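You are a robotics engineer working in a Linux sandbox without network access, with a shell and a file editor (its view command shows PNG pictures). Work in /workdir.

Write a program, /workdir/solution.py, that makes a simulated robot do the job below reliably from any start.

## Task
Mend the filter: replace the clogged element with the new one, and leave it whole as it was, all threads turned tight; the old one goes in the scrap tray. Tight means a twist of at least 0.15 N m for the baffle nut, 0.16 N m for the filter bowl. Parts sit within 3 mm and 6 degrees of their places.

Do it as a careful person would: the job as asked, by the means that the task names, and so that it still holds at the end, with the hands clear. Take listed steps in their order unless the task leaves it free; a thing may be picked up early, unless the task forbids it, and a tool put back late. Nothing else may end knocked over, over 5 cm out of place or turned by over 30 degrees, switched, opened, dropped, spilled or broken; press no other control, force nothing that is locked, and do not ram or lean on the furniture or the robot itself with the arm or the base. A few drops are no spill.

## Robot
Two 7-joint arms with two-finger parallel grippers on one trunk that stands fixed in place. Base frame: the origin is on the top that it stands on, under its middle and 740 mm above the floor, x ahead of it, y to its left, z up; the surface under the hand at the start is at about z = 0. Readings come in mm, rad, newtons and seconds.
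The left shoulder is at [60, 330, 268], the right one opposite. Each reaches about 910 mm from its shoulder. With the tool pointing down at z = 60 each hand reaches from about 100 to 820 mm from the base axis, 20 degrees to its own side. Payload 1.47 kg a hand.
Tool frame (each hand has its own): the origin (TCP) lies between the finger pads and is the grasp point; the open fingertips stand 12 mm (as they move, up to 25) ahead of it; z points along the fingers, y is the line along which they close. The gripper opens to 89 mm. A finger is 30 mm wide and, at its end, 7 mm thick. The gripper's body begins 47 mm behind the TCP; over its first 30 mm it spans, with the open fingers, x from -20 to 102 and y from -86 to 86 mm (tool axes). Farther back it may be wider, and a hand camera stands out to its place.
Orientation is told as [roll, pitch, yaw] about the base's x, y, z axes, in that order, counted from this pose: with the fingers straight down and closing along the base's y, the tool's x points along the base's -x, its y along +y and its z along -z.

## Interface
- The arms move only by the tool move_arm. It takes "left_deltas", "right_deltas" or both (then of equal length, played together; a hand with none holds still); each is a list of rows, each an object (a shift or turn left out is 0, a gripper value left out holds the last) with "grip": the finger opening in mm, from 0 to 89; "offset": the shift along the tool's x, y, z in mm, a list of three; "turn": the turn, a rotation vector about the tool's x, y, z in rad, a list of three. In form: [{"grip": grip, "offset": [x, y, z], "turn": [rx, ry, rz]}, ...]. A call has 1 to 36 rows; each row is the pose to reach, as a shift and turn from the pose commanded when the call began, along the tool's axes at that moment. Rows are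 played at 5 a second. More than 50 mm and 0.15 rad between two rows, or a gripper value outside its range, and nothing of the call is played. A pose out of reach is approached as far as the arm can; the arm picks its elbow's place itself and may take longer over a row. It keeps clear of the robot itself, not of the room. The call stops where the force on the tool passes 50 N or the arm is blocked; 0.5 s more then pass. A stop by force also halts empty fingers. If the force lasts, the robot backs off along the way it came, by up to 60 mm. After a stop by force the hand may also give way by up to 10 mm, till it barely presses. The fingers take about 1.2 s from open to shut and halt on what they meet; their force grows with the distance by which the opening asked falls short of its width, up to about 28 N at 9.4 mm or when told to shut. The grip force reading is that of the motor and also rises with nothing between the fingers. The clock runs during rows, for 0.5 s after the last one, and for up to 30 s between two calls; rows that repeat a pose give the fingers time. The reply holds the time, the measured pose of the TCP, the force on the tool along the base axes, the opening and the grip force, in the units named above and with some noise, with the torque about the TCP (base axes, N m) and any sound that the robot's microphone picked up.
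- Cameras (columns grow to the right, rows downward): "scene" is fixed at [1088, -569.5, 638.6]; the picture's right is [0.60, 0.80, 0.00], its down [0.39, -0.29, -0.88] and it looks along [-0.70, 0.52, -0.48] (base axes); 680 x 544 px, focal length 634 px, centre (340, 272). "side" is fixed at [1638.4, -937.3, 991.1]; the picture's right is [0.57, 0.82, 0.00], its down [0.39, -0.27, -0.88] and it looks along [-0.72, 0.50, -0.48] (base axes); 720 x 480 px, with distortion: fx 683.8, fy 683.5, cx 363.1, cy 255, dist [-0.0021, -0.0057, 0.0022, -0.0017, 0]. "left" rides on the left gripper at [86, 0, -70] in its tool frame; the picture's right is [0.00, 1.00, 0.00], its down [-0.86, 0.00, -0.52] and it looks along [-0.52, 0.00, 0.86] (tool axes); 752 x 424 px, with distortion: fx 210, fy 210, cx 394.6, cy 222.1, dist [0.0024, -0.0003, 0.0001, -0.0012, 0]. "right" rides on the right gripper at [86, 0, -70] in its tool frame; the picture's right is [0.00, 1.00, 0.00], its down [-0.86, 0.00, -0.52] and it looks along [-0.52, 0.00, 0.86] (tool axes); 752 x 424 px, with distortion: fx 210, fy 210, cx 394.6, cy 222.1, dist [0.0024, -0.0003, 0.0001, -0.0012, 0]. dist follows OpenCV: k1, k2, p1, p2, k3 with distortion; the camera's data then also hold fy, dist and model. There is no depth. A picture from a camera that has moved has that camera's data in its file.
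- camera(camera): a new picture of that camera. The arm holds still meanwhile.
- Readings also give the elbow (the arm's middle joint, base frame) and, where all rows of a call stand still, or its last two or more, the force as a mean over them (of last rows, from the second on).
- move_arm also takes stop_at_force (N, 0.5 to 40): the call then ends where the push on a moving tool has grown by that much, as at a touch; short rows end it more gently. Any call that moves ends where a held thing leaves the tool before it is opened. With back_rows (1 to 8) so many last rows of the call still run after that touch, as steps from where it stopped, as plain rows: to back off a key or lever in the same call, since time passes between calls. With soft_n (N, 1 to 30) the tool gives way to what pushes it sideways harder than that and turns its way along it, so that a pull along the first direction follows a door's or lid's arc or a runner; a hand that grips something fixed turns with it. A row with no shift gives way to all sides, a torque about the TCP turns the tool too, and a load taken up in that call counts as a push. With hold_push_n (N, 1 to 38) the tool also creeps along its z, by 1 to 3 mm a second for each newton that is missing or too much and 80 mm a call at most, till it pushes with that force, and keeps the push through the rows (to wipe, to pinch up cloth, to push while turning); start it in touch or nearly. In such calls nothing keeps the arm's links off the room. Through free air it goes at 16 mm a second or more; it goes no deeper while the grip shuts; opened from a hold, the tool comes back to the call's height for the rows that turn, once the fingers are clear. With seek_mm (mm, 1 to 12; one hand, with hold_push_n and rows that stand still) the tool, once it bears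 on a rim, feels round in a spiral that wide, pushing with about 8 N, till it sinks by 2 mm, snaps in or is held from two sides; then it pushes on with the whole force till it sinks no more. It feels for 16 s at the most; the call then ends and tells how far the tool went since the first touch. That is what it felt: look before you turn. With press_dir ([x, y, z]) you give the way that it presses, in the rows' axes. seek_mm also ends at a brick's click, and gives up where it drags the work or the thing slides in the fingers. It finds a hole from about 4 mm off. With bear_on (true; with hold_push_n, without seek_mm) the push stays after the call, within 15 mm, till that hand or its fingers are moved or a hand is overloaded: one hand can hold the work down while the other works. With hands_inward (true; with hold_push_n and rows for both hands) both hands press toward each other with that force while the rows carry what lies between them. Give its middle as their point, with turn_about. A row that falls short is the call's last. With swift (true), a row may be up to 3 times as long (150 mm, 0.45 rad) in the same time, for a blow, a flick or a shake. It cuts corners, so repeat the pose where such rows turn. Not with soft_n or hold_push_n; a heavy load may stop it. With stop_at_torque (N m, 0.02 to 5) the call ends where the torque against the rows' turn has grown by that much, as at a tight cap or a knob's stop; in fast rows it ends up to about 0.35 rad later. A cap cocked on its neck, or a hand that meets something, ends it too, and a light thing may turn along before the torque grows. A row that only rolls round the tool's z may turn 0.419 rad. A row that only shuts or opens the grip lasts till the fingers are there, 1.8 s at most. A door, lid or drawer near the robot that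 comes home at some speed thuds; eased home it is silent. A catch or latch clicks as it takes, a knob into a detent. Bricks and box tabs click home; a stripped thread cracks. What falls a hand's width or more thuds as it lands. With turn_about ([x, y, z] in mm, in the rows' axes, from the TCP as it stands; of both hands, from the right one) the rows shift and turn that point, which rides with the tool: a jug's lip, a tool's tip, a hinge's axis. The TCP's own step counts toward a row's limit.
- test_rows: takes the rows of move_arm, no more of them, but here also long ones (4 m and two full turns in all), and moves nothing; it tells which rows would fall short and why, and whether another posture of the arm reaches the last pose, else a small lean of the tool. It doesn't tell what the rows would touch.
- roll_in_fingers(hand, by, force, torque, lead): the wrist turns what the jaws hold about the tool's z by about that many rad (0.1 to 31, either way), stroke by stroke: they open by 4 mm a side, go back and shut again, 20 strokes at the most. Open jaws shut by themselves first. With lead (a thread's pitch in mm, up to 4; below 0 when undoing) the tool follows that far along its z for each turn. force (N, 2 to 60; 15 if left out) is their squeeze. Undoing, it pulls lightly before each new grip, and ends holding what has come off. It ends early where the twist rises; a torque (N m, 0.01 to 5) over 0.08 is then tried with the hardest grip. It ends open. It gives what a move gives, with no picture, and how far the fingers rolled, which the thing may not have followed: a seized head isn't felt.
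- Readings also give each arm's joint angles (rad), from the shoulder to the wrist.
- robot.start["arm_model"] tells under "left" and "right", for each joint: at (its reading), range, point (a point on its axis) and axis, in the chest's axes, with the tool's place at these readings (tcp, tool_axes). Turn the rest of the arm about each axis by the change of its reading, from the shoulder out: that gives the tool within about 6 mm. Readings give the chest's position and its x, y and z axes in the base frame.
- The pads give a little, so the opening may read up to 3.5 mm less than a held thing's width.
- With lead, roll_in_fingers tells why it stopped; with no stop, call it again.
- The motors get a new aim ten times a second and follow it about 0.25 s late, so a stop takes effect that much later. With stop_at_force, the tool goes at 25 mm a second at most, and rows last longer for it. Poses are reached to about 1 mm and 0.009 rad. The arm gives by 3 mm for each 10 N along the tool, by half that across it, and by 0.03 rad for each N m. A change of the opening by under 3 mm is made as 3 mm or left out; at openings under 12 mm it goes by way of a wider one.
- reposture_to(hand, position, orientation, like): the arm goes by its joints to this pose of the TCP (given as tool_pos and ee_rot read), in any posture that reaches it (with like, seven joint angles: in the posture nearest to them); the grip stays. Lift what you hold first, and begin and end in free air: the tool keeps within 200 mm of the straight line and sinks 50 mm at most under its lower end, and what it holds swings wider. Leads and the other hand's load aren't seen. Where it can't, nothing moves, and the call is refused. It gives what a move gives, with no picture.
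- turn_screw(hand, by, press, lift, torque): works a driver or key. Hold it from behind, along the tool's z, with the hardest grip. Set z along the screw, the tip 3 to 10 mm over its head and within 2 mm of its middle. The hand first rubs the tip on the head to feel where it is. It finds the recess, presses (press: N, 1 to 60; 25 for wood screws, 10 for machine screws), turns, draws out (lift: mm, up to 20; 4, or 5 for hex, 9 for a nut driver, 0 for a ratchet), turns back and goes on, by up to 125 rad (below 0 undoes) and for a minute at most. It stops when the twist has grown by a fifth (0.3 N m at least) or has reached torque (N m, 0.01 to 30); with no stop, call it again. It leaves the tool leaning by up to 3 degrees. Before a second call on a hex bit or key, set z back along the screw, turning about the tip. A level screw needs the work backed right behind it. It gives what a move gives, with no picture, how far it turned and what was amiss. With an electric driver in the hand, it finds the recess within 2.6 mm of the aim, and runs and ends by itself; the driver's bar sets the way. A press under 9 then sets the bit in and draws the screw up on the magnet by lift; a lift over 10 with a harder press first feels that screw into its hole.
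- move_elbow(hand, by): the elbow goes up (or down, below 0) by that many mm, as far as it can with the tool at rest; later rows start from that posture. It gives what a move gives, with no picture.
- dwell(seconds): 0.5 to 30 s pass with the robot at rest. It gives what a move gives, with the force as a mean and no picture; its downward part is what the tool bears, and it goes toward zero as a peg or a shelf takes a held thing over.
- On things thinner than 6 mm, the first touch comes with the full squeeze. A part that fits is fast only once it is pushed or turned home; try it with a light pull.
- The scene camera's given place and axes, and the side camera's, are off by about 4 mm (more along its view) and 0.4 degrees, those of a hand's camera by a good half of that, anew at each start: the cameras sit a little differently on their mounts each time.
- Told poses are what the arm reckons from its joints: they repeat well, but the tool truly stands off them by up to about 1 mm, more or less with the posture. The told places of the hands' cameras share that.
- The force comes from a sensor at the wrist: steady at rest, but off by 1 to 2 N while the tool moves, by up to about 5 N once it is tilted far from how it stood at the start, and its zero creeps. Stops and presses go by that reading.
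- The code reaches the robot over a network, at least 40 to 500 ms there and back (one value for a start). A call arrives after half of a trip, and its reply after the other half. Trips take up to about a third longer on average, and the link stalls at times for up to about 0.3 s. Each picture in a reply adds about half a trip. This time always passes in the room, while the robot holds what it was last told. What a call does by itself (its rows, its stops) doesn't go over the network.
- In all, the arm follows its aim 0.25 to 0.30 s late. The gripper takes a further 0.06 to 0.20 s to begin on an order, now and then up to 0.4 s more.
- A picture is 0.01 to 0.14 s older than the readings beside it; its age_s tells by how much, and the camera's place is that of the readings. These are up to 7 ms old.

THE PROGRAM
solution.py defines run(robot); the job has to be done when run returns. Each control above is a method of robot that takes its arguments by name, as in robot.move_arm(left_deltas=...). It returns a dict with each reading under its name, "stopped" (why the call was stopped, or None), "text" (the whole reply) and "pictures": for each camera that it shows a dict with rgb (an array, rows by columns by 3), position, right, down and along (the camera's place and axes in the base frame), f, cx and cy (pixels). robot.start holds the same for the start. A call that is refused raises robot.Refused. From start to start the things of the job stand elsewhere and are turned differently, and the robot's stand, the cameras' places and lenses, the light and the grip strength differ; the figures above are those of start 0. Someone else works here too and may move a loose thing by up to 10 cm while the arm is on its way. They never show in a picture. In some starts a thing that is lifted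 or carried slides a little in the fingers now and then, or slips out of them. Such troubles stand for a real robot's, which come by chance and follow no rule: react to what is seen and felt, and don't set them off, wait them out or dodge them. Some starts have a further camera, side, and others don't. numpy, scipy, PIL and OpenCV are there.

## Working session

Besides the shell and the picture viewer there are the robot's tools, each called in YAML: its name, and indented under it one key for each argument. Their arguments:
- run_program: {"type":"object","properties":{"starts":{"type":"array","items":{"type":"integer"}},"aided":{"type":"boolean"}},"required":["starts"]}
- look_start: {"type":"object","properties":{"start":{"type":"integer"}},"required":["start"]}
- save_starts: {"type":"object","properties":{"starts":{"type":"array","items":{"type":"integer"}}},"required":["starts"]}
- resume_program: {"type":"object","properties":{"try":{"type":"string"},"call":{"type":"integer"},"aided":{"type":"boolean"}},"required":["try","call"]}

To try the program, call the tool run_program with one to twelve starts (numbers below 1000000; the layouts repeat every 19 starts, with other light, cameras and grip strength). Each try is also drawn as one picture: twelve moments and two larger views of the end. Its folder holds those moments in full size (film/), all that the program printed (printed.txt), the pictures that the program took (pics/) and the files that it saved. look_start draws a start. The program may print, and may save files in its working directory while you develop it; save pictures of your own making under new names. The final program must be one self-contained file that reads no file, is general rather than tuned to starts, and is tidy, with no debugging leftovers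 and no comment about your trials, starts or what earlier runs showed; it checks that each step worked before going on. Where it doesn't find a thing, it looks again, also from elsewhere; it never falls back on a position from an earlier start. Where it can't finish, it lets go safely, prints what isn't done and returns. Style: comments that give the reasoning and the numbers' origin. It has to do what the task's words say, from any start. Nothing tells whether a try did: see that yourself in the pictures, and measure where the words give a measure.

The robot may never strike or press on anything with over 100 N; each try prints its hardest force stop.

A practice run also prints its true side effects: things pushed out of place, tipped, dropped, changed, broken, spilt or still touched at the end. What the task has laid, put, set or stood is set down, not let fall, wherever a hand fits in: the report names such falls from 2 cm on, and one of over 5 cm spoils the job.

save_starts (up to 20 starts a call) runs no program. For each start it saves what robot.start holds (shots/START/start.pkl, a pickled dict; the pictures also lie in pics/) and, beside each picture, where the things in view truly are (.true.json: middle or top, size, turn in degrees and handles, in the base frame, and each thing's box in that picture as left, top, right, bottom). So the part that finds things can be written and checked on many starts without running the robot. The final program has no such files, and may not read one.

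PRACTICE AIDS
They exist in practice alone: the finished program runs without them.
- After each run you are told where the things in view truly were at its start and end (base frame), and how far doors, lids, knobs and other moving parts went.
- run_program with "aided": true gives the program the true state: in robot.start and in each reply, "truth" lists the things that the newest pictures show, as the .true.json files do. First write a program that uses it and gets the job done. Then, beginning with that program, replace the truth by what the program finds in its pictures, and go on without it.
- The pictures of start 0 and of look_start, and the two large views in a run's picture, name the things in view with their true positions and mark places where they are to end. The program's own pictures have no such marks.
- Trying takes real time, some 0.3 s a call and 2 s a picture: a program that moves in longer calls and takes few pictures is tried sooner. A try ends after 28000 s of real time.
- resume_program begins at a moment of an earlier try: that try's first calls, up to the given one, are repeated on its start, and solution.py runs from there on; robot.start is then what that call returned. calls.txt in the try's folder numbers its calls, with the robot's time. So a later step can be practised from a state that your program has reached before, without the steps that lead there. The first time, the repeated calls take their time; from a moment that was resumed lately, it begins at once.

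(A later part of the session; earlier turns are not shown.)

```bash
cd /workdir; cat src/f_job.py
```

```text
# ---------------------------------------------------------------------------------------------------------------------
# The job
# ---------------------------------------------------------------------------------------------------------------------

# Scores of a fit: enough where a thing was last seen, enough elsewhere, and too good for the thing to be elsewhere.
LIKELY, FOUND, SURE = 0.30, 0.38, 0.5
# Hands and loads cross the bench this high: over the tallest loose part, wherever someone may have put it.
HOVER = BOWL.height + 18
# Tilts for where the hand can't point straight down: out at arm's length, or close under the shoulder.
TILTS = tuple(np.radians([0, 15, -15, 28, -25, 36, 43, 50]))
# A lying part is stood up by turning the hand from one of these tilts to the other. The camera allows no lower one.
ERECTING_TILTS = np.radians([60, -30])
# Twists to screw home and then to make sure with. The task asks for 0.15 and 0.16 N m in the thread, and the wrist
# also feels some friction that the thread doesn't get.
HOME_TORQUE, TIGHT_TORQUE = 0.22, 0.3


class Job:
    def __init__(self, robot):
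        self.link = Link(robot)
        self.bench = Bench()
        self.arms = [Arm(self.link, self.bench, side) for side in SHOULDERS]    # later with the working arm first
        self.lookout_rolls = cycle([None, np.pi, 2.0, 4.3])
        self.overviews = []     # views of the whole bench
        self.home_heights = {}  # how high over its seat each threaded part felt before it was undone
        self.to_do = [("take off the", GUARD, self.set_aside), ("unscrew the", BOWL, self.set_aside),
                      ("unscrew the", NUT, self.set_aside), ("scrap the", OLD, self.scrap),
                      ("fit the", NEW, self.mount), ("screw on the", NUT, self.mount),
                      ("screw on the", BOWL, self.mount), ("snap on the", GUARD, self.mount)]

    # ----- Finding things -----

    def look(self, arm):
        return self.without_leaflet(View(self.link.ask("camera", camera=arm.side)["pictures"][arm.side], arm))

    def without_leaflet(self, view):
        """The leaflet's drawings look like the parts."""
        if LEAFLET in self.bench.places:
            view.hide(placed(SHEET, self.bench.places[LEAFLET]))
        return view

    def find(self, thing, views, centre, reach, enough, lying=False):
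        """Searches round a centre, where nothing else stands; notes the place and tells whether it was found."""
        bench = self.bench
        searches = [(grid(centre, reach, thing.step, yaws=thing.yaws), thing.yaws[-1] / len(thing.yaws))]
        if lying and thing.height > 2 * thing.radius:
            searches.append((grid(centre, reach, 7, thing.radius, np.arange(14) * np.pi / 7, np.pi / 2), 0.45))
        results = []
        for guesses, turn in searches:
            if isinstance(thing, Part):
                guesses[bench.off_tray(guesses) < 0, 2] += TRAY_FLOOR
                middles = placed(UP[None] * thing.height / 2, guesses)[:, 0] * (1, 1, 0)
                guesses = guesses[bench.clearance(middles, (thing,)) > thing.radius - 5]
            results.append(search(thing, views, guesses, turn))
        pose, score = max(results, key=lambda result: result[1])
        if score > enough:
            bench.places[thing] = pose
        return score > enough

    def find_near(self, thing, view, lying=False):
        """Finds a thing where it was last seen, or as far from there as someone may have moved it."""
        last = self.bench.places[thing]
        turn = 0.05 if thing is TRAY or last[4] else 0
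        values, score = fit(thing, [view], last, (3, 3, 0, turn, 0), passes=3)
        if score < SURE and self.find(thing, [view], last, 120, max(score, FOUND), lying):
            return True
        if score > LIKELY:
            self.bench.places[thing] = values[:5]
        return score > LIKELY

    def survey(self, things, lying=False):
        """Looks over the whole bench with both hands, turned another way each time, till the things are found."""
        for _ in range(4):
            roll = next(self.lookout_rolls)
            for arm in self.arms:
                arm.park(roll)
            views = [self.look(arm) for arm in self.arms]
            self.overviews += views
            for thing in things:
                # From so high a part is ten pixels wide, and a closer look follows before it is gripped.
                enough = LIKELY if isinstance(thing, Part) else SURE if thing is LEAFLET else FOUND
                if thing not in self.bench.places:
                    self.find(thing, [self.without_leaflet(view) for view in views], (550, 0), 520, enough, lying)
            if all(thing in self.bench.places for thing in things):
                return
        missing = [thing.name for thing in things if thing not in self.bench.places and thing is not LEAFLET]
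        if missing:
            raise Setback("can't find the " + " or the ".join(missing))

    def find_again(self, part):
        """Looks for a lost part from three sides of where the hand missed it, and then all over the bench."""
        arm = min(self.arms, key=lambda arm: arm.pos[2])
        centre = arm.pad
        for roll in (np.pi, 1.6, 4.7):
            if arm.go_to(centre, 260, roll) and self.find(part, [self.look(arm)], centre, 200, FOUND, lying=True):
                return
        self.survey([part], lying=True)

    def get_bearings(self):
        """Finds the things, then measures the filter's axis and the working arm's camera mount together.

        The camera is told only to about 2.5 mm and 0.25 degrees. That error turns with the hand and the filter doesn't,
        so views from four sides and two heights tell them apart.
        """
        self.survey([LEAFLET, FILTER, TRAY, NEW])
        rough = self.bench.places[FILTER]
        self.arms.sort(key=lambda arm: arm.distance(rough))
        arm = self.arms[0]
        stations = [(1.0, 260), (2.1, 195), (3.2, 245), (4.3, 180)]
        if arm.pose[3] - arm.bearing(arm.pos) > np.pi:
            stations = [(2 * np.pi - roll, z) for roll, z in stations]
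        views = [self.look(arm) for roll, z in stations if arm.go_to(rough, z, roll)]
        if len(views) >= 3 and self.find(FILTER, views[:1], rough, 22, LIKELY):
            spread = (3, 3, 0, 0.05, 0, 2, 2, 3, 0.004, 0.004, 0.004)
            values, score = fit(FILTER, views, self.bench.places[FILTER], spread, passes=4)
            if score > SURE:
                self.bench.places[FILTER], arm.mount = values[:5], values[5:]
                return
        del self.bench.places[FILTER]
        raise Setback("can't make out the filter from near by")

    def review(self, arm, wanted=None):
        """Checks the loose things round the hand; tells whether any of them has moved."""
        view, moved = self.look(arm), False
        near = [thing for thing, pose in self.bench.places.items()
                if thing not in (FILTER, LEAFLET) and np.linalg.norm(pose[:2] - arm.pos[:2]) < 220]
        for thing in sorted(near, key=lambda thing: thing is not wanted):
            last = self.bench.places[thing]
            if not self.find_near(thing, view, lying=thing is wanted and thing is not TRAY) and thing is wanted:
                del self.bench.places[thing]
                raise Setback(f"the {thing.name} isn't where it was")
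            change = self.bench.places[thing] - last
            moved |= bool(np.linalg.norm(change[:3]) > 5 or abs(wrap(change[3])) > 0.05)
        return moved

    def in_hand(self, arm):
        """Where the held part is seen: its foot in the tool frame, and its tilt as the shift of a point 50 away."""
        guess = (*(arm.pad - UP * arm.held.hold), *arm.pose[3:])
        values, _ = fit(arm.held, [self.look(arm)], guess, (2.5, 2.5, 3, 0, 0.04), passes=3)
        return np.array([*arm.axes.T @ (values[:3] - arm.pos), 50 * (values[4] - arm.pose[4])])

    # ----- On the bench -----

    def use(self, arm):
        for other in self.arms:
            if other is not arm:
                other.park()

    def approach(self, arm, aims, width, wanted=None):
        """Brings the hand over the best of aims() and looks round, anew if things have moved; gives the pose below."""
        self.use(arm)
        for _ in range(4):
            plan = arm.plan(aims(), HOVER, width, without=(wanted,) if isinstance(wanted, Part) else ())
            if plan is None:
                return None
            arm.travel(plan[0], width)
            if not self.review(arm, wanted):
                break
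        return plan[1]

    def grip_aims(self, arm, part, tilts):
        pose = self.bench.places[part]
        point = placed(UP[None] * part.hold, pose)[0]
        if not pose[4]:
            return arm.around([point], tilts)
        # The hand leans toward the top of a lying part, so that it is over the part once that stands. The corners of
        # the tilted fingertips reach 20 below the pads' middle.
        point[2] = max(point[2], pose[2] - part.radius + 23)
        return [(*point, pose[3] + np.pi * (tilt < 0), tilt) for tilt in ERECTING_TILTS if len(tilts) > 1]

    def pick(self, arm, part, tilts):
        """Grips a part on the bench and leaves the hand there; tells whether the arm could get at it."""
        width = part.width + 24
        pose = self.approach(arm, lambda: self.grip_aims(arm, part, tilts), width, part)
        if pose is None:
            return False
        # A second look from just over the part is good to 1 mm, and shows if it was moved at the last moment.
        place = self.bench.places[part]
        aim = placed(UP[None] * part.hold, place)[0]
        pose[:2] = (aim - PAD_AHEAD * tool_axes(*pose[3:])[:, 2])[:2]
        arm.level(pose, pose[2] + part.height - part.hold + 45, 30)
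        seen = self.find_near(part, self.look(arm), lying=True)
        change = placed(UP[None] * part.hold, self.bench.places[part])[0] - aim
        if not seen or np.linalg.norm(change) > 6:
            raise Setback(f"the {part.name} has moved")
        pose[:2] += change[:2]
        arm.level(pose, arm.pos[2] - 15)
        if arm.feel(pose, pose[2], 6) or arm.pos[2] > pose[2] + 3:
            arm.shunned.append(pose)
            raise Setback(f"the fingers didn't get down round the {part.name}")
        if not arm.close_on(part):
            raise Setback(f"the fingers missed the {part.name}")
        arm.held, arm.lean = part, pose[4] - np.sign(pose[4]) * place[4]
        del self.bench.places[part]
        return True

    def lift(self, arm):
        pose = arm.pose
        arm.level(pose, pose[2] + HOVER)

    def free_spots(self, arms):
        """The best places to stand a part: bare bench, near the filter, in easy reach and well away from the rest."""
        centre = self.bench.places[FILTER]
        spots = grid(centre, 280, 20)
        spots = spots[np.linalg.norm(spots[:, :2] - centre[:2], axis=1) < 290]
        rings = placed(round_body((45, 0))[::3], spots)
        bare = np.any([view.shows_bench(rings) for view in self.overviews], axis=0).all(axis=1)
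        gap = np.minimum(self.bench.clearance(spots[:, :3]), self.bench.off_tray(spots))
        # The hand needs 70 round a part. With 150, it still fits after someone has moved one thing toward another.
        cost = np.linalg.norm(spots[:, :2] - centre[:2], axis=1) / 4 + 500 * ~bare
        cost += 3 * np.maximum(70 - gap, 0) + 0.7 * np.maximum(150 - gap, 0)
        cost += sum(arm.strain(spots + (0, 0, 30, 0, 0)) for arm in arms)
        return spots[np.argsort(cost)[:6], :3]

    def tray_aims(self, arm, tilts):
        spots = [(0, 0), (-20, 0), (20, 0), (-35, 0), (35, 0), (0, -18), (0, 18)]
        points = placed(np.array([at(spot, TRAY_FLOOR + OLD.hold) for spot in spots]), self.bench.places[TRAY])
        return arm.around(points, tilts)

    def put_down(self, arm, aims, wanted=None):
        """Sets the held part down at one of aims() and looks whether it stays; tells whether the arm got there."""
        part, width = arm.held, arm.held.width + 12
        pose = self.approach(arm, aims, width, wanted)
        if pose is None:
            return False
        # The fingers open only once the part is felt to stand. It may have slid down in them by up to 20.
        arm.level(pose, pose[2] + 30, 30)
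        high = arm.touch(pose, pose[2])
        if high is None or high > 20:
            arm.shunned.append(pose)
            raise Setback(f"the {part.name} didn't come to stand")
        arm.open(width)
        self.bench.places[part] = np.array([*arm.pad[:2], TRAY_FLOOR if wanted is TRAY else 0, 0, 0])
        arm.level(pose, pose[2] + HOVER, 30)
        if not self.find_near(part, self.look(arm), lying=True):
            del self.bench.places[part]
            raise Setback(f"the {part.name} isn't where it was put")
        return True

    # ----- On the filter -----

    def over_filter(self, arm, part, width, tilt=0.0):
        """Brings the hand over the filter, its load or fingertips 18 clear; gives the pose that holds the part home."""
        self.use(arm)
        point = at(self.bench.places[FILTER], part.seat + part.hold)
        hover = self.bench.stack_top + 18 + (part.hold if arm.held else 20) - point[2]
        plan = arm.plan(arm.around([point], [tilt]), hover, width, without=(FILTER,))
        if plan is None:
            raise Setback("the filter is out of reach")
        arm.travel(plan[0], width)
        return plan[1]

    def height_of(self, arm, part, pose, most):
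        """Feels with both fingertips how high over its seat a threaded part is, or None if it isn't there."""
        width, face = part.face
        home = part.seat + face + tip_reach(width)
        arm.level(pose, home + most + 5)
        arm.open(width)
        high = arm.touch(pose, home)
        arm.level(pose, arm.pos[2] + 6)
        return high

    def roll(self, arm, part, by, force, **limit):
        reply = self.link.move("roll_in_fingers", hand=arm.side, by=by, force=force, lead=np.sign(by) * part.pitch, **limit)
        return abs(reply["fingers rolled"]), reply["stopped"] or ""

    def unscrew(self, arm, part):
        """A moderate squeeze undoes a thread that is just tight; the hardest is for when that gets nowhere."""
        thread, rolled, stop = 2 * np.pi * part.rest / part.pitch, 0.0, ""
        while rolled < 2 * thread + 20:
            hard = stop or rolled > thread + 8
            turn, stop = self.roll(arm, part, -31, 55, torque=0.8) if hard else self.roll(arm, part, -31, 30)
            rolled += max(turn, 5)
            if "come off" in stop and abs(arm.width - part.width) < 3:
                return
        raise Setback(f"the {part.name} doesn't come off its thread")

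    def take_off(self, arm, part, tilt=0.0):
        width = part.width + 26
        pose = self.over_filter(arm, part, width, tilt)
        high = self.height_of(arm, part, pose, part.rim) if part.pitch else 0.0
        if high is not None:
            self.home_heights.setdefault(part, high)
            arm.open(width)
            if arm.feel(pose, pose[2] + high, 6) and arm.feel(pose, pose[2] + high, 8):
                raise Setback(f"the fingers didn't get down round the {part.name}")
        if high is None or not arm.close_on(part):
            self.bench.stack.remove(part)
            raise Setback(f"the {part.name} isn't on the filter")
        if part.pitch:
            self.unscrew(arm, part)
        self.bench.stack.remove(part)
        arm.held, arm.lean = part, tilt
        # Slowly at first, for the guard's catch; on the way up the wrist turns back to the middle of its range.
        arm.level(arm.pose, arm.pos[2] + 20, 5)
        stop = arm.level(pose, pose[2] + self.bench.stack_top + 20 - part.seat)
        if stop:
            raise Setback(f"the {part.name} doesn't lift off: {stop}")

    def screw_home(self, arm, part, pose):
        """A thread that binds early is crossed, so the twist counts only with the part back at its old height."""
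        thread, rolled, stop = 2 * np.pi * part.rest / part.pitch, 0.0, ""
        while not stop and rolled < thread + 15:
            turn, stop = self.roll(arm, part, 31, 30, torque=HOME_TORQUE)
            rolled += max(turn, 1)
        if "torque" in stop and rolled > thread / 2:
            _, stop = self.roll(arm, part, 6, 30, torque=TIGHT_TORQUE)
        else:
            stop = ""
        high = self.height_of(arm, part, pose, part.rim)
        if "torque" not in stop or high is None or high - self.home_heights[part] > 1.5:
            raise Setback(f"the {part.name} didn't screw home")

    def snap_home(self, arm, part, pose, snaps):
        """The catch takes about 20 N, more than the grip is sure to hold, so the fingertips press on the rim."""
        width, face = part.face
        rim = part.seat + part.rest + face + tip_reach(width)
        arm.level(pose, rim + 8)
        arm.open(width)
        arm.level(pose, rim + 1)
        for _ in range(20):
            if self.link.snaps > snaps or arm.read("force")[2] > 35 or arm.pos[2] < rim - 6:
                break
            arm.play([{"offset": [0, 0, 1.5]}] * 2)
        for _ in range(2):
            arm.level(pose, rim + 8)
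        if self.link.snaps == snaps:
            raise Setback(f"the {part.name} didn't snap home")

    # ----- The steps -----

    def grasp(self, part, tilt=0.0):
        """Gets a part into a hand from wherever it is; gives that arm."""
        for arm in self.arms:
            if arm.held is part:
                return arm
        if part in self.bench.stack:
            self.take_off(self.arms[0], part, tilt)
            return self.arms[0]
        if part not in self.bench.places:
            self.find_again(part)
        for arm in self.arms:
            if self.pick(arm, part, TILTS):
                self.lift(arm)
                return arm
        raise Setback(f"the {part.name} is out of reach")

    def set_aside(self, part, for_arms=()):
        arm = self.grasp(part)
        users = {arm, self.arms[0], *for_arms}
        if not self.put_down(arm, lambda: arm.around(self.free_spots(users) + UP * part.hold, [arm.lean])):
            raise Setback(f"there is no way to set the {part.name} down")

    def scrap(self, part):
        if TRAY not in self.bench.places:
            self.survey([TRAY])
        if part not in self.bench.places or self.bench.off_tray(self.bench.places[part]) > 0:
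            # The element is gripped at the tilt that the hand will have in the tray, so that it stands up there.
            plan = self.arms[0].plan(self.tray_aims(self.arms[0], TILTS), HOVER, part.width + 12)
            arm = self.grasp(part, plan[1][4] if plan else 0.0)
            if not any(self.put_down(arm, lambda: self.tray_aims(arm, tilts), TRAY) for tilts in ([arm.lean], TILTS)):
                self.set_aside(part, self.arms)
                arm = self.arms[1]
                if self.pick(arm, part, TILTS):
                    self.lift(arm)
                    self.put_down(arm, lambda: self.tray_aims(arm, TILTS), TRAY)
        if part not in self.bench.places or self.bench.off_tray(self.bench.places[part]) > 0:
            raise Setback(f"the {part.name} isn't in the tray")

    def mount(self, part):
        """Takes a part straight from above, by way of a better place if need be, and puts it home on the filter."""
        arm = self.arms[0]
        if not arm.held and part not in self.bench.stack and part not in self.bench.places:
            self.find_again(part)
        if part not in self.bench.places or not self.pick(arm, part, [0.0]):
            self.set_aside(part)
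            if not self.pick(arm, part, [0.0]):
                raise Setback(f"the {part.name} can't be gripped from above")
        gripped = self.in_hand(arm)
        self.lift(arm)
        pose = self.over_filter(arm, part, part.width)
        # Comparing two looks cancels the camera's errors. Sliding would spoil the heights that are felt next.
        if abs(self.in_hand(arm) - gripped).max() > 2.5:
            raise Setback(f"the {part.name} has slid in the fingers")
        snaps, rest = self.link.snaps, pose[2] + part.rest
        arm.level(pose, pose[2] + part.rim + 5)
        high = arm.touch(pose, rest)
        # Off centre, a part stands on the rim or the stud and has to feel its way. One that is on already would only
        # be dragged askew by that, so the limit lies between the two heights.
        limit = min(0.45 * (part.rim - part.rest), 3)
        if high is not None and high > limit:
            arm.play([{}] * 5, hold_push_n=6, seek_mm=4)
            high = arm.pos[2] - rest
        if high is None or high > limit + 0.7:
            raise Setback(f"the {part.name} didn't go on")
        self.bench.stack.append(part)
        arm.held = None
        if part.pitch:
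            self.screw_home(arm, part, pose)
        else:
            arm.open(part.width + 12)
        if part is GUARD:
            self.snap_home(arm, part, pose, snaps)
        arm.level(pose, self.bench.stack_top + 45)

    def back_off(self, unwind):
        """After a setback: frees an empty hand from whatever it has closed on, and raises it clear of everything."""
        for arm in self.arms:
            if arm.pos[2] < 245:
                if not arm.held:
                    arm.open(arm.width + 14)
                if arm.level(arm.pose, 250):
                    arm.level(arm.pose, 250)
            if unwind and arm.pos[2] < 500:
                arm.unwind()

    def insist(self, step, *arguments):
        """Tries a step up to six times. A setback that comes twice running may be due to the arm's posture."""
        last, again = None, False
        for _ in range(6):
            try:
                if last:
                    self.back_off(unwind=again)
                return step(*arguments)
            except Setback as setback:
                print(f"Setback: {setback}.")
                last, again = str(setback), str(setback) == last and not again
        raise Setback(last)

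    def mend(self):
        self.insist(self.get_bearings)
        while self.to_do:
            _, part, step = self.to_do[0]
            self.insist(step, part)
            del self.to_do[0]

    def withdraw(self):
        """Sets down what is still held and takes the hands away."""
        for arm in self.arms:
            if arm.held:
                self.set_aside(arm.held)
        for arm in self.arms:
            arm.park()


def run(robot):
    job = Job(robot)
    try:
        job.mend()
        print("The filter is mended.")
    except Setback:
        print("Not done: " + "; ".join(f"{verb} {part.name}" for verb, part, _ in job.to_do) + ".")
        job.insist(lambda: job.back_off(False))
    try:
        job.insist(job.withdraw)
    except Setback:
        print("The hands couldn't be taken away.")
```

```bash
cd /workdir; cat dev/shim.py dev/after_break.py dev/build.sh dev/data.py dev/sum.sh; ls runs | tail -20
```

```text
# ======== practice shim ========
import pickle, time, builtins, traceback, functools
_run = run
_LOG = open('log.txt', 'w')
def log(*a): builtins.print(*a, file=_LOG, flush=True)
def print(*a): builtins.print(*a); log(*a)
SHOTS = []; JOB = []
def _fmt(x):
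    if isinstance(x, Thing): return x.name
    if isinstance(x, Arm): return x.side
    if isinstance(x, (np.ndarray, float)): return str(np.round(x, 2).tolist())
    if isinstance(x, tuple) and len(x) < 3: return '(' + ','.join(map(_fmt, x)) + ')'
    return str(x)[:60] if isinstance(x, (str, int, bool, np.bool_, type(None))) else '_'
def _trace(cls, name, before=False):
    f = getattr(cls, name)
    def g(self, *a, **k):
        if before: log('>>', name, *map(_fmt, a))
        t = time.process_time(); r = f(self, *a, **k)
        if not before: log('--', name, *map(_fmt, a), '->', _fmt(r if name != 'plan' or r is None else r[1]), f'cpu {time.process_time() - t:.1f}')
        return r
    setattr(cls, name, g)
for n in ('set_aside', 'scrap', 'mount', 'pick', 'take_off', 'put_down', 'survey', 'find_again', 'back_off'): _trace(Job, n, True)
for n in ('in_hand', 'height_of', 'roll', 'review'): _trace(Job, n)
for n in ('plan', 'touch', 'go_to'): _trace(Arm, n)
_fit, _search = fit, search
_depth = [0]
def fit(thing, views, guess, spread, passes=2):
    r = _fit(thing, views, guess, spread, passes)
    if not _depth[0]: log('   fit', thing.name, _fmt(r[0][:len(spread)]), 'd', _fmt(r[0][:3] - np.array(guess)[:3]), f's={r[1]:.2f}')
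    return r
def search(thing, views, guesses, turn):
    _depth[0] = 1; r = _search(thing, views, guesses, turn); _depth[0] = 0
    log('   search', thing.name, len(guesses), _fmt(r[0]), f's={r[1]:.2f}'); return r
_look = Job.look
def look(self, arm):
    ask = self.link.ask
    def spy(c, **k):
        r = ask(c, **k)
        import sys
        SHOTS.append(dict(tag=sys._getframe(3).f_code.co_name, pic=r['pictures'][arm.side], cam=arm.side, side=arm.side, pos=arm.pos, axes=arm.axes, width=arm.width, mount=arm.mount, held=arm.held and arm.held.name, truth={t['name']: t for t in r.get('truth', [])}, places={t.name: p for t, p in self.bench.places.items()}))
        log('   shot', len(SHOTS) - 1); return r
    self.link.ask = spy
    try: return _look(self, arm)
    finally: del self.link.ask
Job.look = look
_move = Link.move
def move(self, control, **k):
    r = _move(self, control, **k)
    for a in JOB[0].arms:
        if a.side + '_deltas' in k or k.get('hand') == a.side:
            extra = [l[:150] for l in r['text'].split('\n') if not l.startswith(('left_', 'right_', 'chest', 'time_s', 'left joints', 'right joints'))]
            p = a.pose
            log(f"  {r['time_s']} {a.side[0]} {control[:4]} {np.round(p[:3], 1).tolist()} roll={p[3] - a.bearing(p):.2f} t={p[4]:.2f} w={a.width} F={r[a.side + '_force']} J={np.round(a.read('joint angles')[[0, 2, 4]], 1).tolist()}", extra or '')
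    return r
Link.move = move
_init = Job.__init__
def init(self, robot): JOB.append(self); _init(self, robot)
Job.__init__ = init
def run(robot):
    try:
        _run(robot)
        if 'after' in globals(): after(JOB[0], robot)
    except Exception:
        print(traceback.format_exc()[-900:])
    finally:
        log('CPU', time.process_time()); pickle.dump(SHOTS, open('shots.pkl', 'wb'))


def after(job, robot):
    """Breakaway test: undo with growing torque limits and watch the true yaw."""
    arm = job.arms[0]
    def yaw(part):
        t = [t for t in robot.camera(camera=arm.side).get('truth', []) if t['name'] == part.name]
        return t[0]['yaw'] if t else None
    job.set_aside(GUARD)
    for part in (BOWL, NUT):
        pose = job.over_filter(arm, part, part.width + 26); arm.level(pose, pose[2])
        out = [part.name, yaw(part)]
        for tq in (0.14, 0.17, 0.2, 0.23, 0.27, 0.32):
            turn, stop = job.roll(arm, part, -0.6, 30, torque=tq)
            out.append((tq, round(turn, 2), stop[:12], yaw(part)))
            if 'torque' not in stop and 'twist' not in stop: break
        print('BREAK', out)
        arm.open(part.width + 20); arm.level(pose, 230)
        if part is BOWL: job.set_aside(part)
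#!/bin/bash
# build.sh [shim files...]
cd /workdir; cat src/*.py "$@" > solution.py; python3 -m py_compile solution.py && wc -l solution.py
import pickle, glob, numpy as np, cv2
def load(pattern):
    for d in sorted(glob.glob(f'/workdir/runs/{pattern}/shots.pkl')):
        yield d.split('/')[-2], pickle.load(open(d,'rb'))
def sheet(ims, cols, out='/workdir/pics/m.png', scale=1, rgb=True):
    ims=[cv2.resize(i,None,fx=scale,fy=scale,interpolation=cv2.INTER_AREA if scale<1 else cv2.INTER_CUBIC) if scale!=1 else i for i in ims]
    ims=[np.dstack([i]*3) if i.ndim==2 else i for i in ims]
    h=max(i.shape[0] for i in ims);w=max(i.shape[1] for i in ims)
    W=np.zeros((h*-(-len(ims)//cols),w*cols,3),np.uint8)
    for k,i in enumerate(ims): W[k//cols*h:k//cols*h+i.shape[0],k%cols*w:k%cols*w+i.shape[1]]=np.clip(i,0,255)
    cv2.imwrite(out,W[...,::-1] if rgb else W)
#!/bin/bash
for d in runs/$1_*; do echo == $d; grep -E "${2:-no plan|try [1-9]|tilt 0.[1-9]|tilt -|TROUBLE|MOVED|leant|snap|thud|REFUSED|DONE|Error|high|left the|out of reach}" $d/log.txt | cut -c1-${3:-200}; done
019_start26
019_start27
019_start28
020_start41
020_start44
020_start46
020_start48
020_start49
020_start50
020_start51
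020_start52
020_start53
020_start54
020_start55
020_start56
021_start57
021_start63
021_start65
021_start74
021_start75
```

```bash
cd /workdir; ls runs/021_start57; for s in 57 74 75; do echo == $s; grep -nE "in_hand|Setback|>> mount" runs/021_start$s/log.txt | cut -c1-170; done
```

```text
calls.txt
film
film.png
log.txt
pics
printed.txt
shots.pkl
solution.py
== 57
138:>> mount new element
154:-- in_hand right -> [0.96, 0.39, 33.42, -2.0] cpu 0.1
160:-- in_hand right -> [-0.02, 1.03, 35.23, 1.06] cpu 0.1
161:Setback: the new element has slid in the fingers.
164:>> mount new element
194:-- in_hand right -> [1.1, 0.78, 33.31, -1.35] cpu 0.1
200:-- in_hand right -> [0.74, 0.7, 34.83, 1.35] cpu 0.1
201:Setback: the new element has slid in the fingers.
206:>> mount new element
236:-- in_hand right -> [0.5, 0.88, 33.33, -1.94] cpu 0.1
242:-- in_hand right -> [-0.18, 0.65, 34.75, 0.81] cpu 0.1
243:Setback: the new element has slid in the fingers.
246:>> mount new element
276:-- in_hand right -> [0.59, 1.03, 33.11, -1.89] cpu 0.1
282:-- in_hand right -> [0.13, 0.53, 35.01, 1.0] cpu 0.1
283:Setback: the new element has slid in the fingers.
288:>> mount new element
318:-- in_hand right -> [-0.79, 0.8, 33.87, -2.37] cpu 0.1
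324:-- in_hand right -> [-0.35, 0.5, 33.79, 0.0] cpu 0.1
332:>> mount baffle nut
347:-- in_hand right -> [0.93, 0.12, 27.49, -0.28] cpu 0.1
353:-- in_hand right -> [-0.87, 0.48, 30.75, 2.94] cpu 0.1
354:Setback: the baffle nut has slid in the fingers.
357:>> mount baffle nut
387:-- in_hand right -> [-0.2, 1.04, 29.05, -0.93] cpu 0.1
393:-- in_hand right -> [-1.01, 0.72, 30.55, 2.64] cpu 0.1
394:Setback: the baffle nut has slid in the fingers.
399:>> mount baffle nut
429:-- in_hand right -> [0.66, 0.62, 29.15, -1.05] cpu 0.1
431:Setback: the baffle nut slipped out of the fingers.
435:>> mount baffle nut
452:Setback: the baffle nut has moved.
456:>> mount baffle nut
474:-- in_hand right -> [-0.7, 0.6, 29.28, -0.75] cpu 0.1
480:-- in_hand right -> [-1.25, 0.59, 29.33, 1.81] cpu 0.1
481:Setback: the baffle nut has slid in the fingers.
484:>> mount baffle nut
514:-- in_hand right -> [-0.89, 0.48, 29.55, 2.35] cpu 0.1
520:-- in_hand right -> [-1.18, 0.53, 29.98, 2.31] cpu 0.1
541:>> mount filter bowl
558:-- in_hand right -> [-0.44, 0.97, 75.97, 1.51] cpu 0.2
564:-- in_hand right -> [-0.04, 0.85, 80.28, 1.54] cpu 0.1
565:Setback: the filter bowl has slid in the fingers.
568:>> mount filter bowl
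597:-- in_hand right -> [0.83, 0.64, 75.5, 1.65] cpu 0.1
603:-- in_hand right -> [0.48, 0.29, 75.07, 1.32] cpu 0.1
620:>> mount bowl guard
635:-- in_hand right -> [-1.59, 0.64, 66.11, -0.57] cpu 0.1
641:-- in_hand right -> [-1.83, 0.87, 66.65, -0.51] cpu 0.1
== 74
147:>> mount new element
165:-- in_hand left -> [1.6, -0.46, 33.58, -2.04] cpu 0.1
171:-- in_hand left -> [0.6, -0.96, 35.26, 0.85] cpu 0.1
172:Setback: the new element has slid in the fingers.
175:>> mount new element
211:-- in_hand left -> [-0.87, -0.26, 34.79, -0.87] cpu 0.1
217:-- in_hand left -> [-0.45, -0.68, 35.33, 0.68] cpu 0.1
225:>> mount baffle nut
243:-- in_hand left -> [0.17, -0.67, 28.5, 2.2] cpu 0.1
249:-- in_hand left -> [-1.11, -0.71, 29.67, 2.75] cpu 0.1
268:>> mount filter bowl
287:-- in_hand left -> [-0.34, -0.32, 75.83, 1.16] cpu 0.1
293:-- in_hand left -> [-0.49, -1.22, 76.03, 1.07] cpu 0.1
309:>> mount bowl guard
324:-- in_hand left -> [-0.81, -0.62, 66.69, -0.6] cpu 0.1
330:-- in_hand left -> [-0.51, -0.57, 66.45, -0.73] cpu 0.1
== 75
155:>> mount new element
202:-- in_hand right -> [-0.3, -0.44, 35.13, -0.26] cpu 0.1
208:-- in_hand right -> [1.01, 0.38, 35.05, 1.16] cpu 0.1
214:>> mount baffle nut
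235:-- in_hand right -> [1.7, -0.05, 28.66, 1.79] cpu 0.1
241:-- in_hand right -> [-0.8, -0.37, 30.14, -0.03] cpu 0.1
242:Setback: the baffle nut has slid in the fingers.
245:>> mount baffle nut
285:-- in_hand right -> [0.94, 0.08, 28.24, 1.49] cpu 0.1
291:-- in_hand right -> [-1.3, 0.06, 30.11, 0.29] cpu 0.1
311:>> mount filter bowl
327:-- in_hand right -> [-0.65, -0.33, 76.23, 0.65] cpu 0.1
333:-- in_hand right -> [1.32, 0.36, 85.26, 1.99] cpu 0.1
334:Setback: the filter bowl has slid in the fingers.
337:>> mount filter bowl
368:-- in_hand right -> [-0.11, 0.35, 77.15, 1.73] cpu 0.1
374:-- in_hand right -> [0.85, 0.29, 79.72, 2.22] cpu 0.1
375:Setback: the filter bowl has slid in the fingers.
380:>> mount filter bowl
411:-- in_hand right -> [-0.28, -0.1, 75.98, 0.59] cpu 0.1
417:-- in_hand right -> [-0.61, 0.67, 77.47, 1.61] cpu 0.1
432:>> mount bowl guard
450:-- in_hand right -> [-0.98, 0.29, 68.05, 0.11] cpu 0.1
456:-- in_hand right -> [-1.87, -0.12, 67.9, -0.45] cpu 0.1
```

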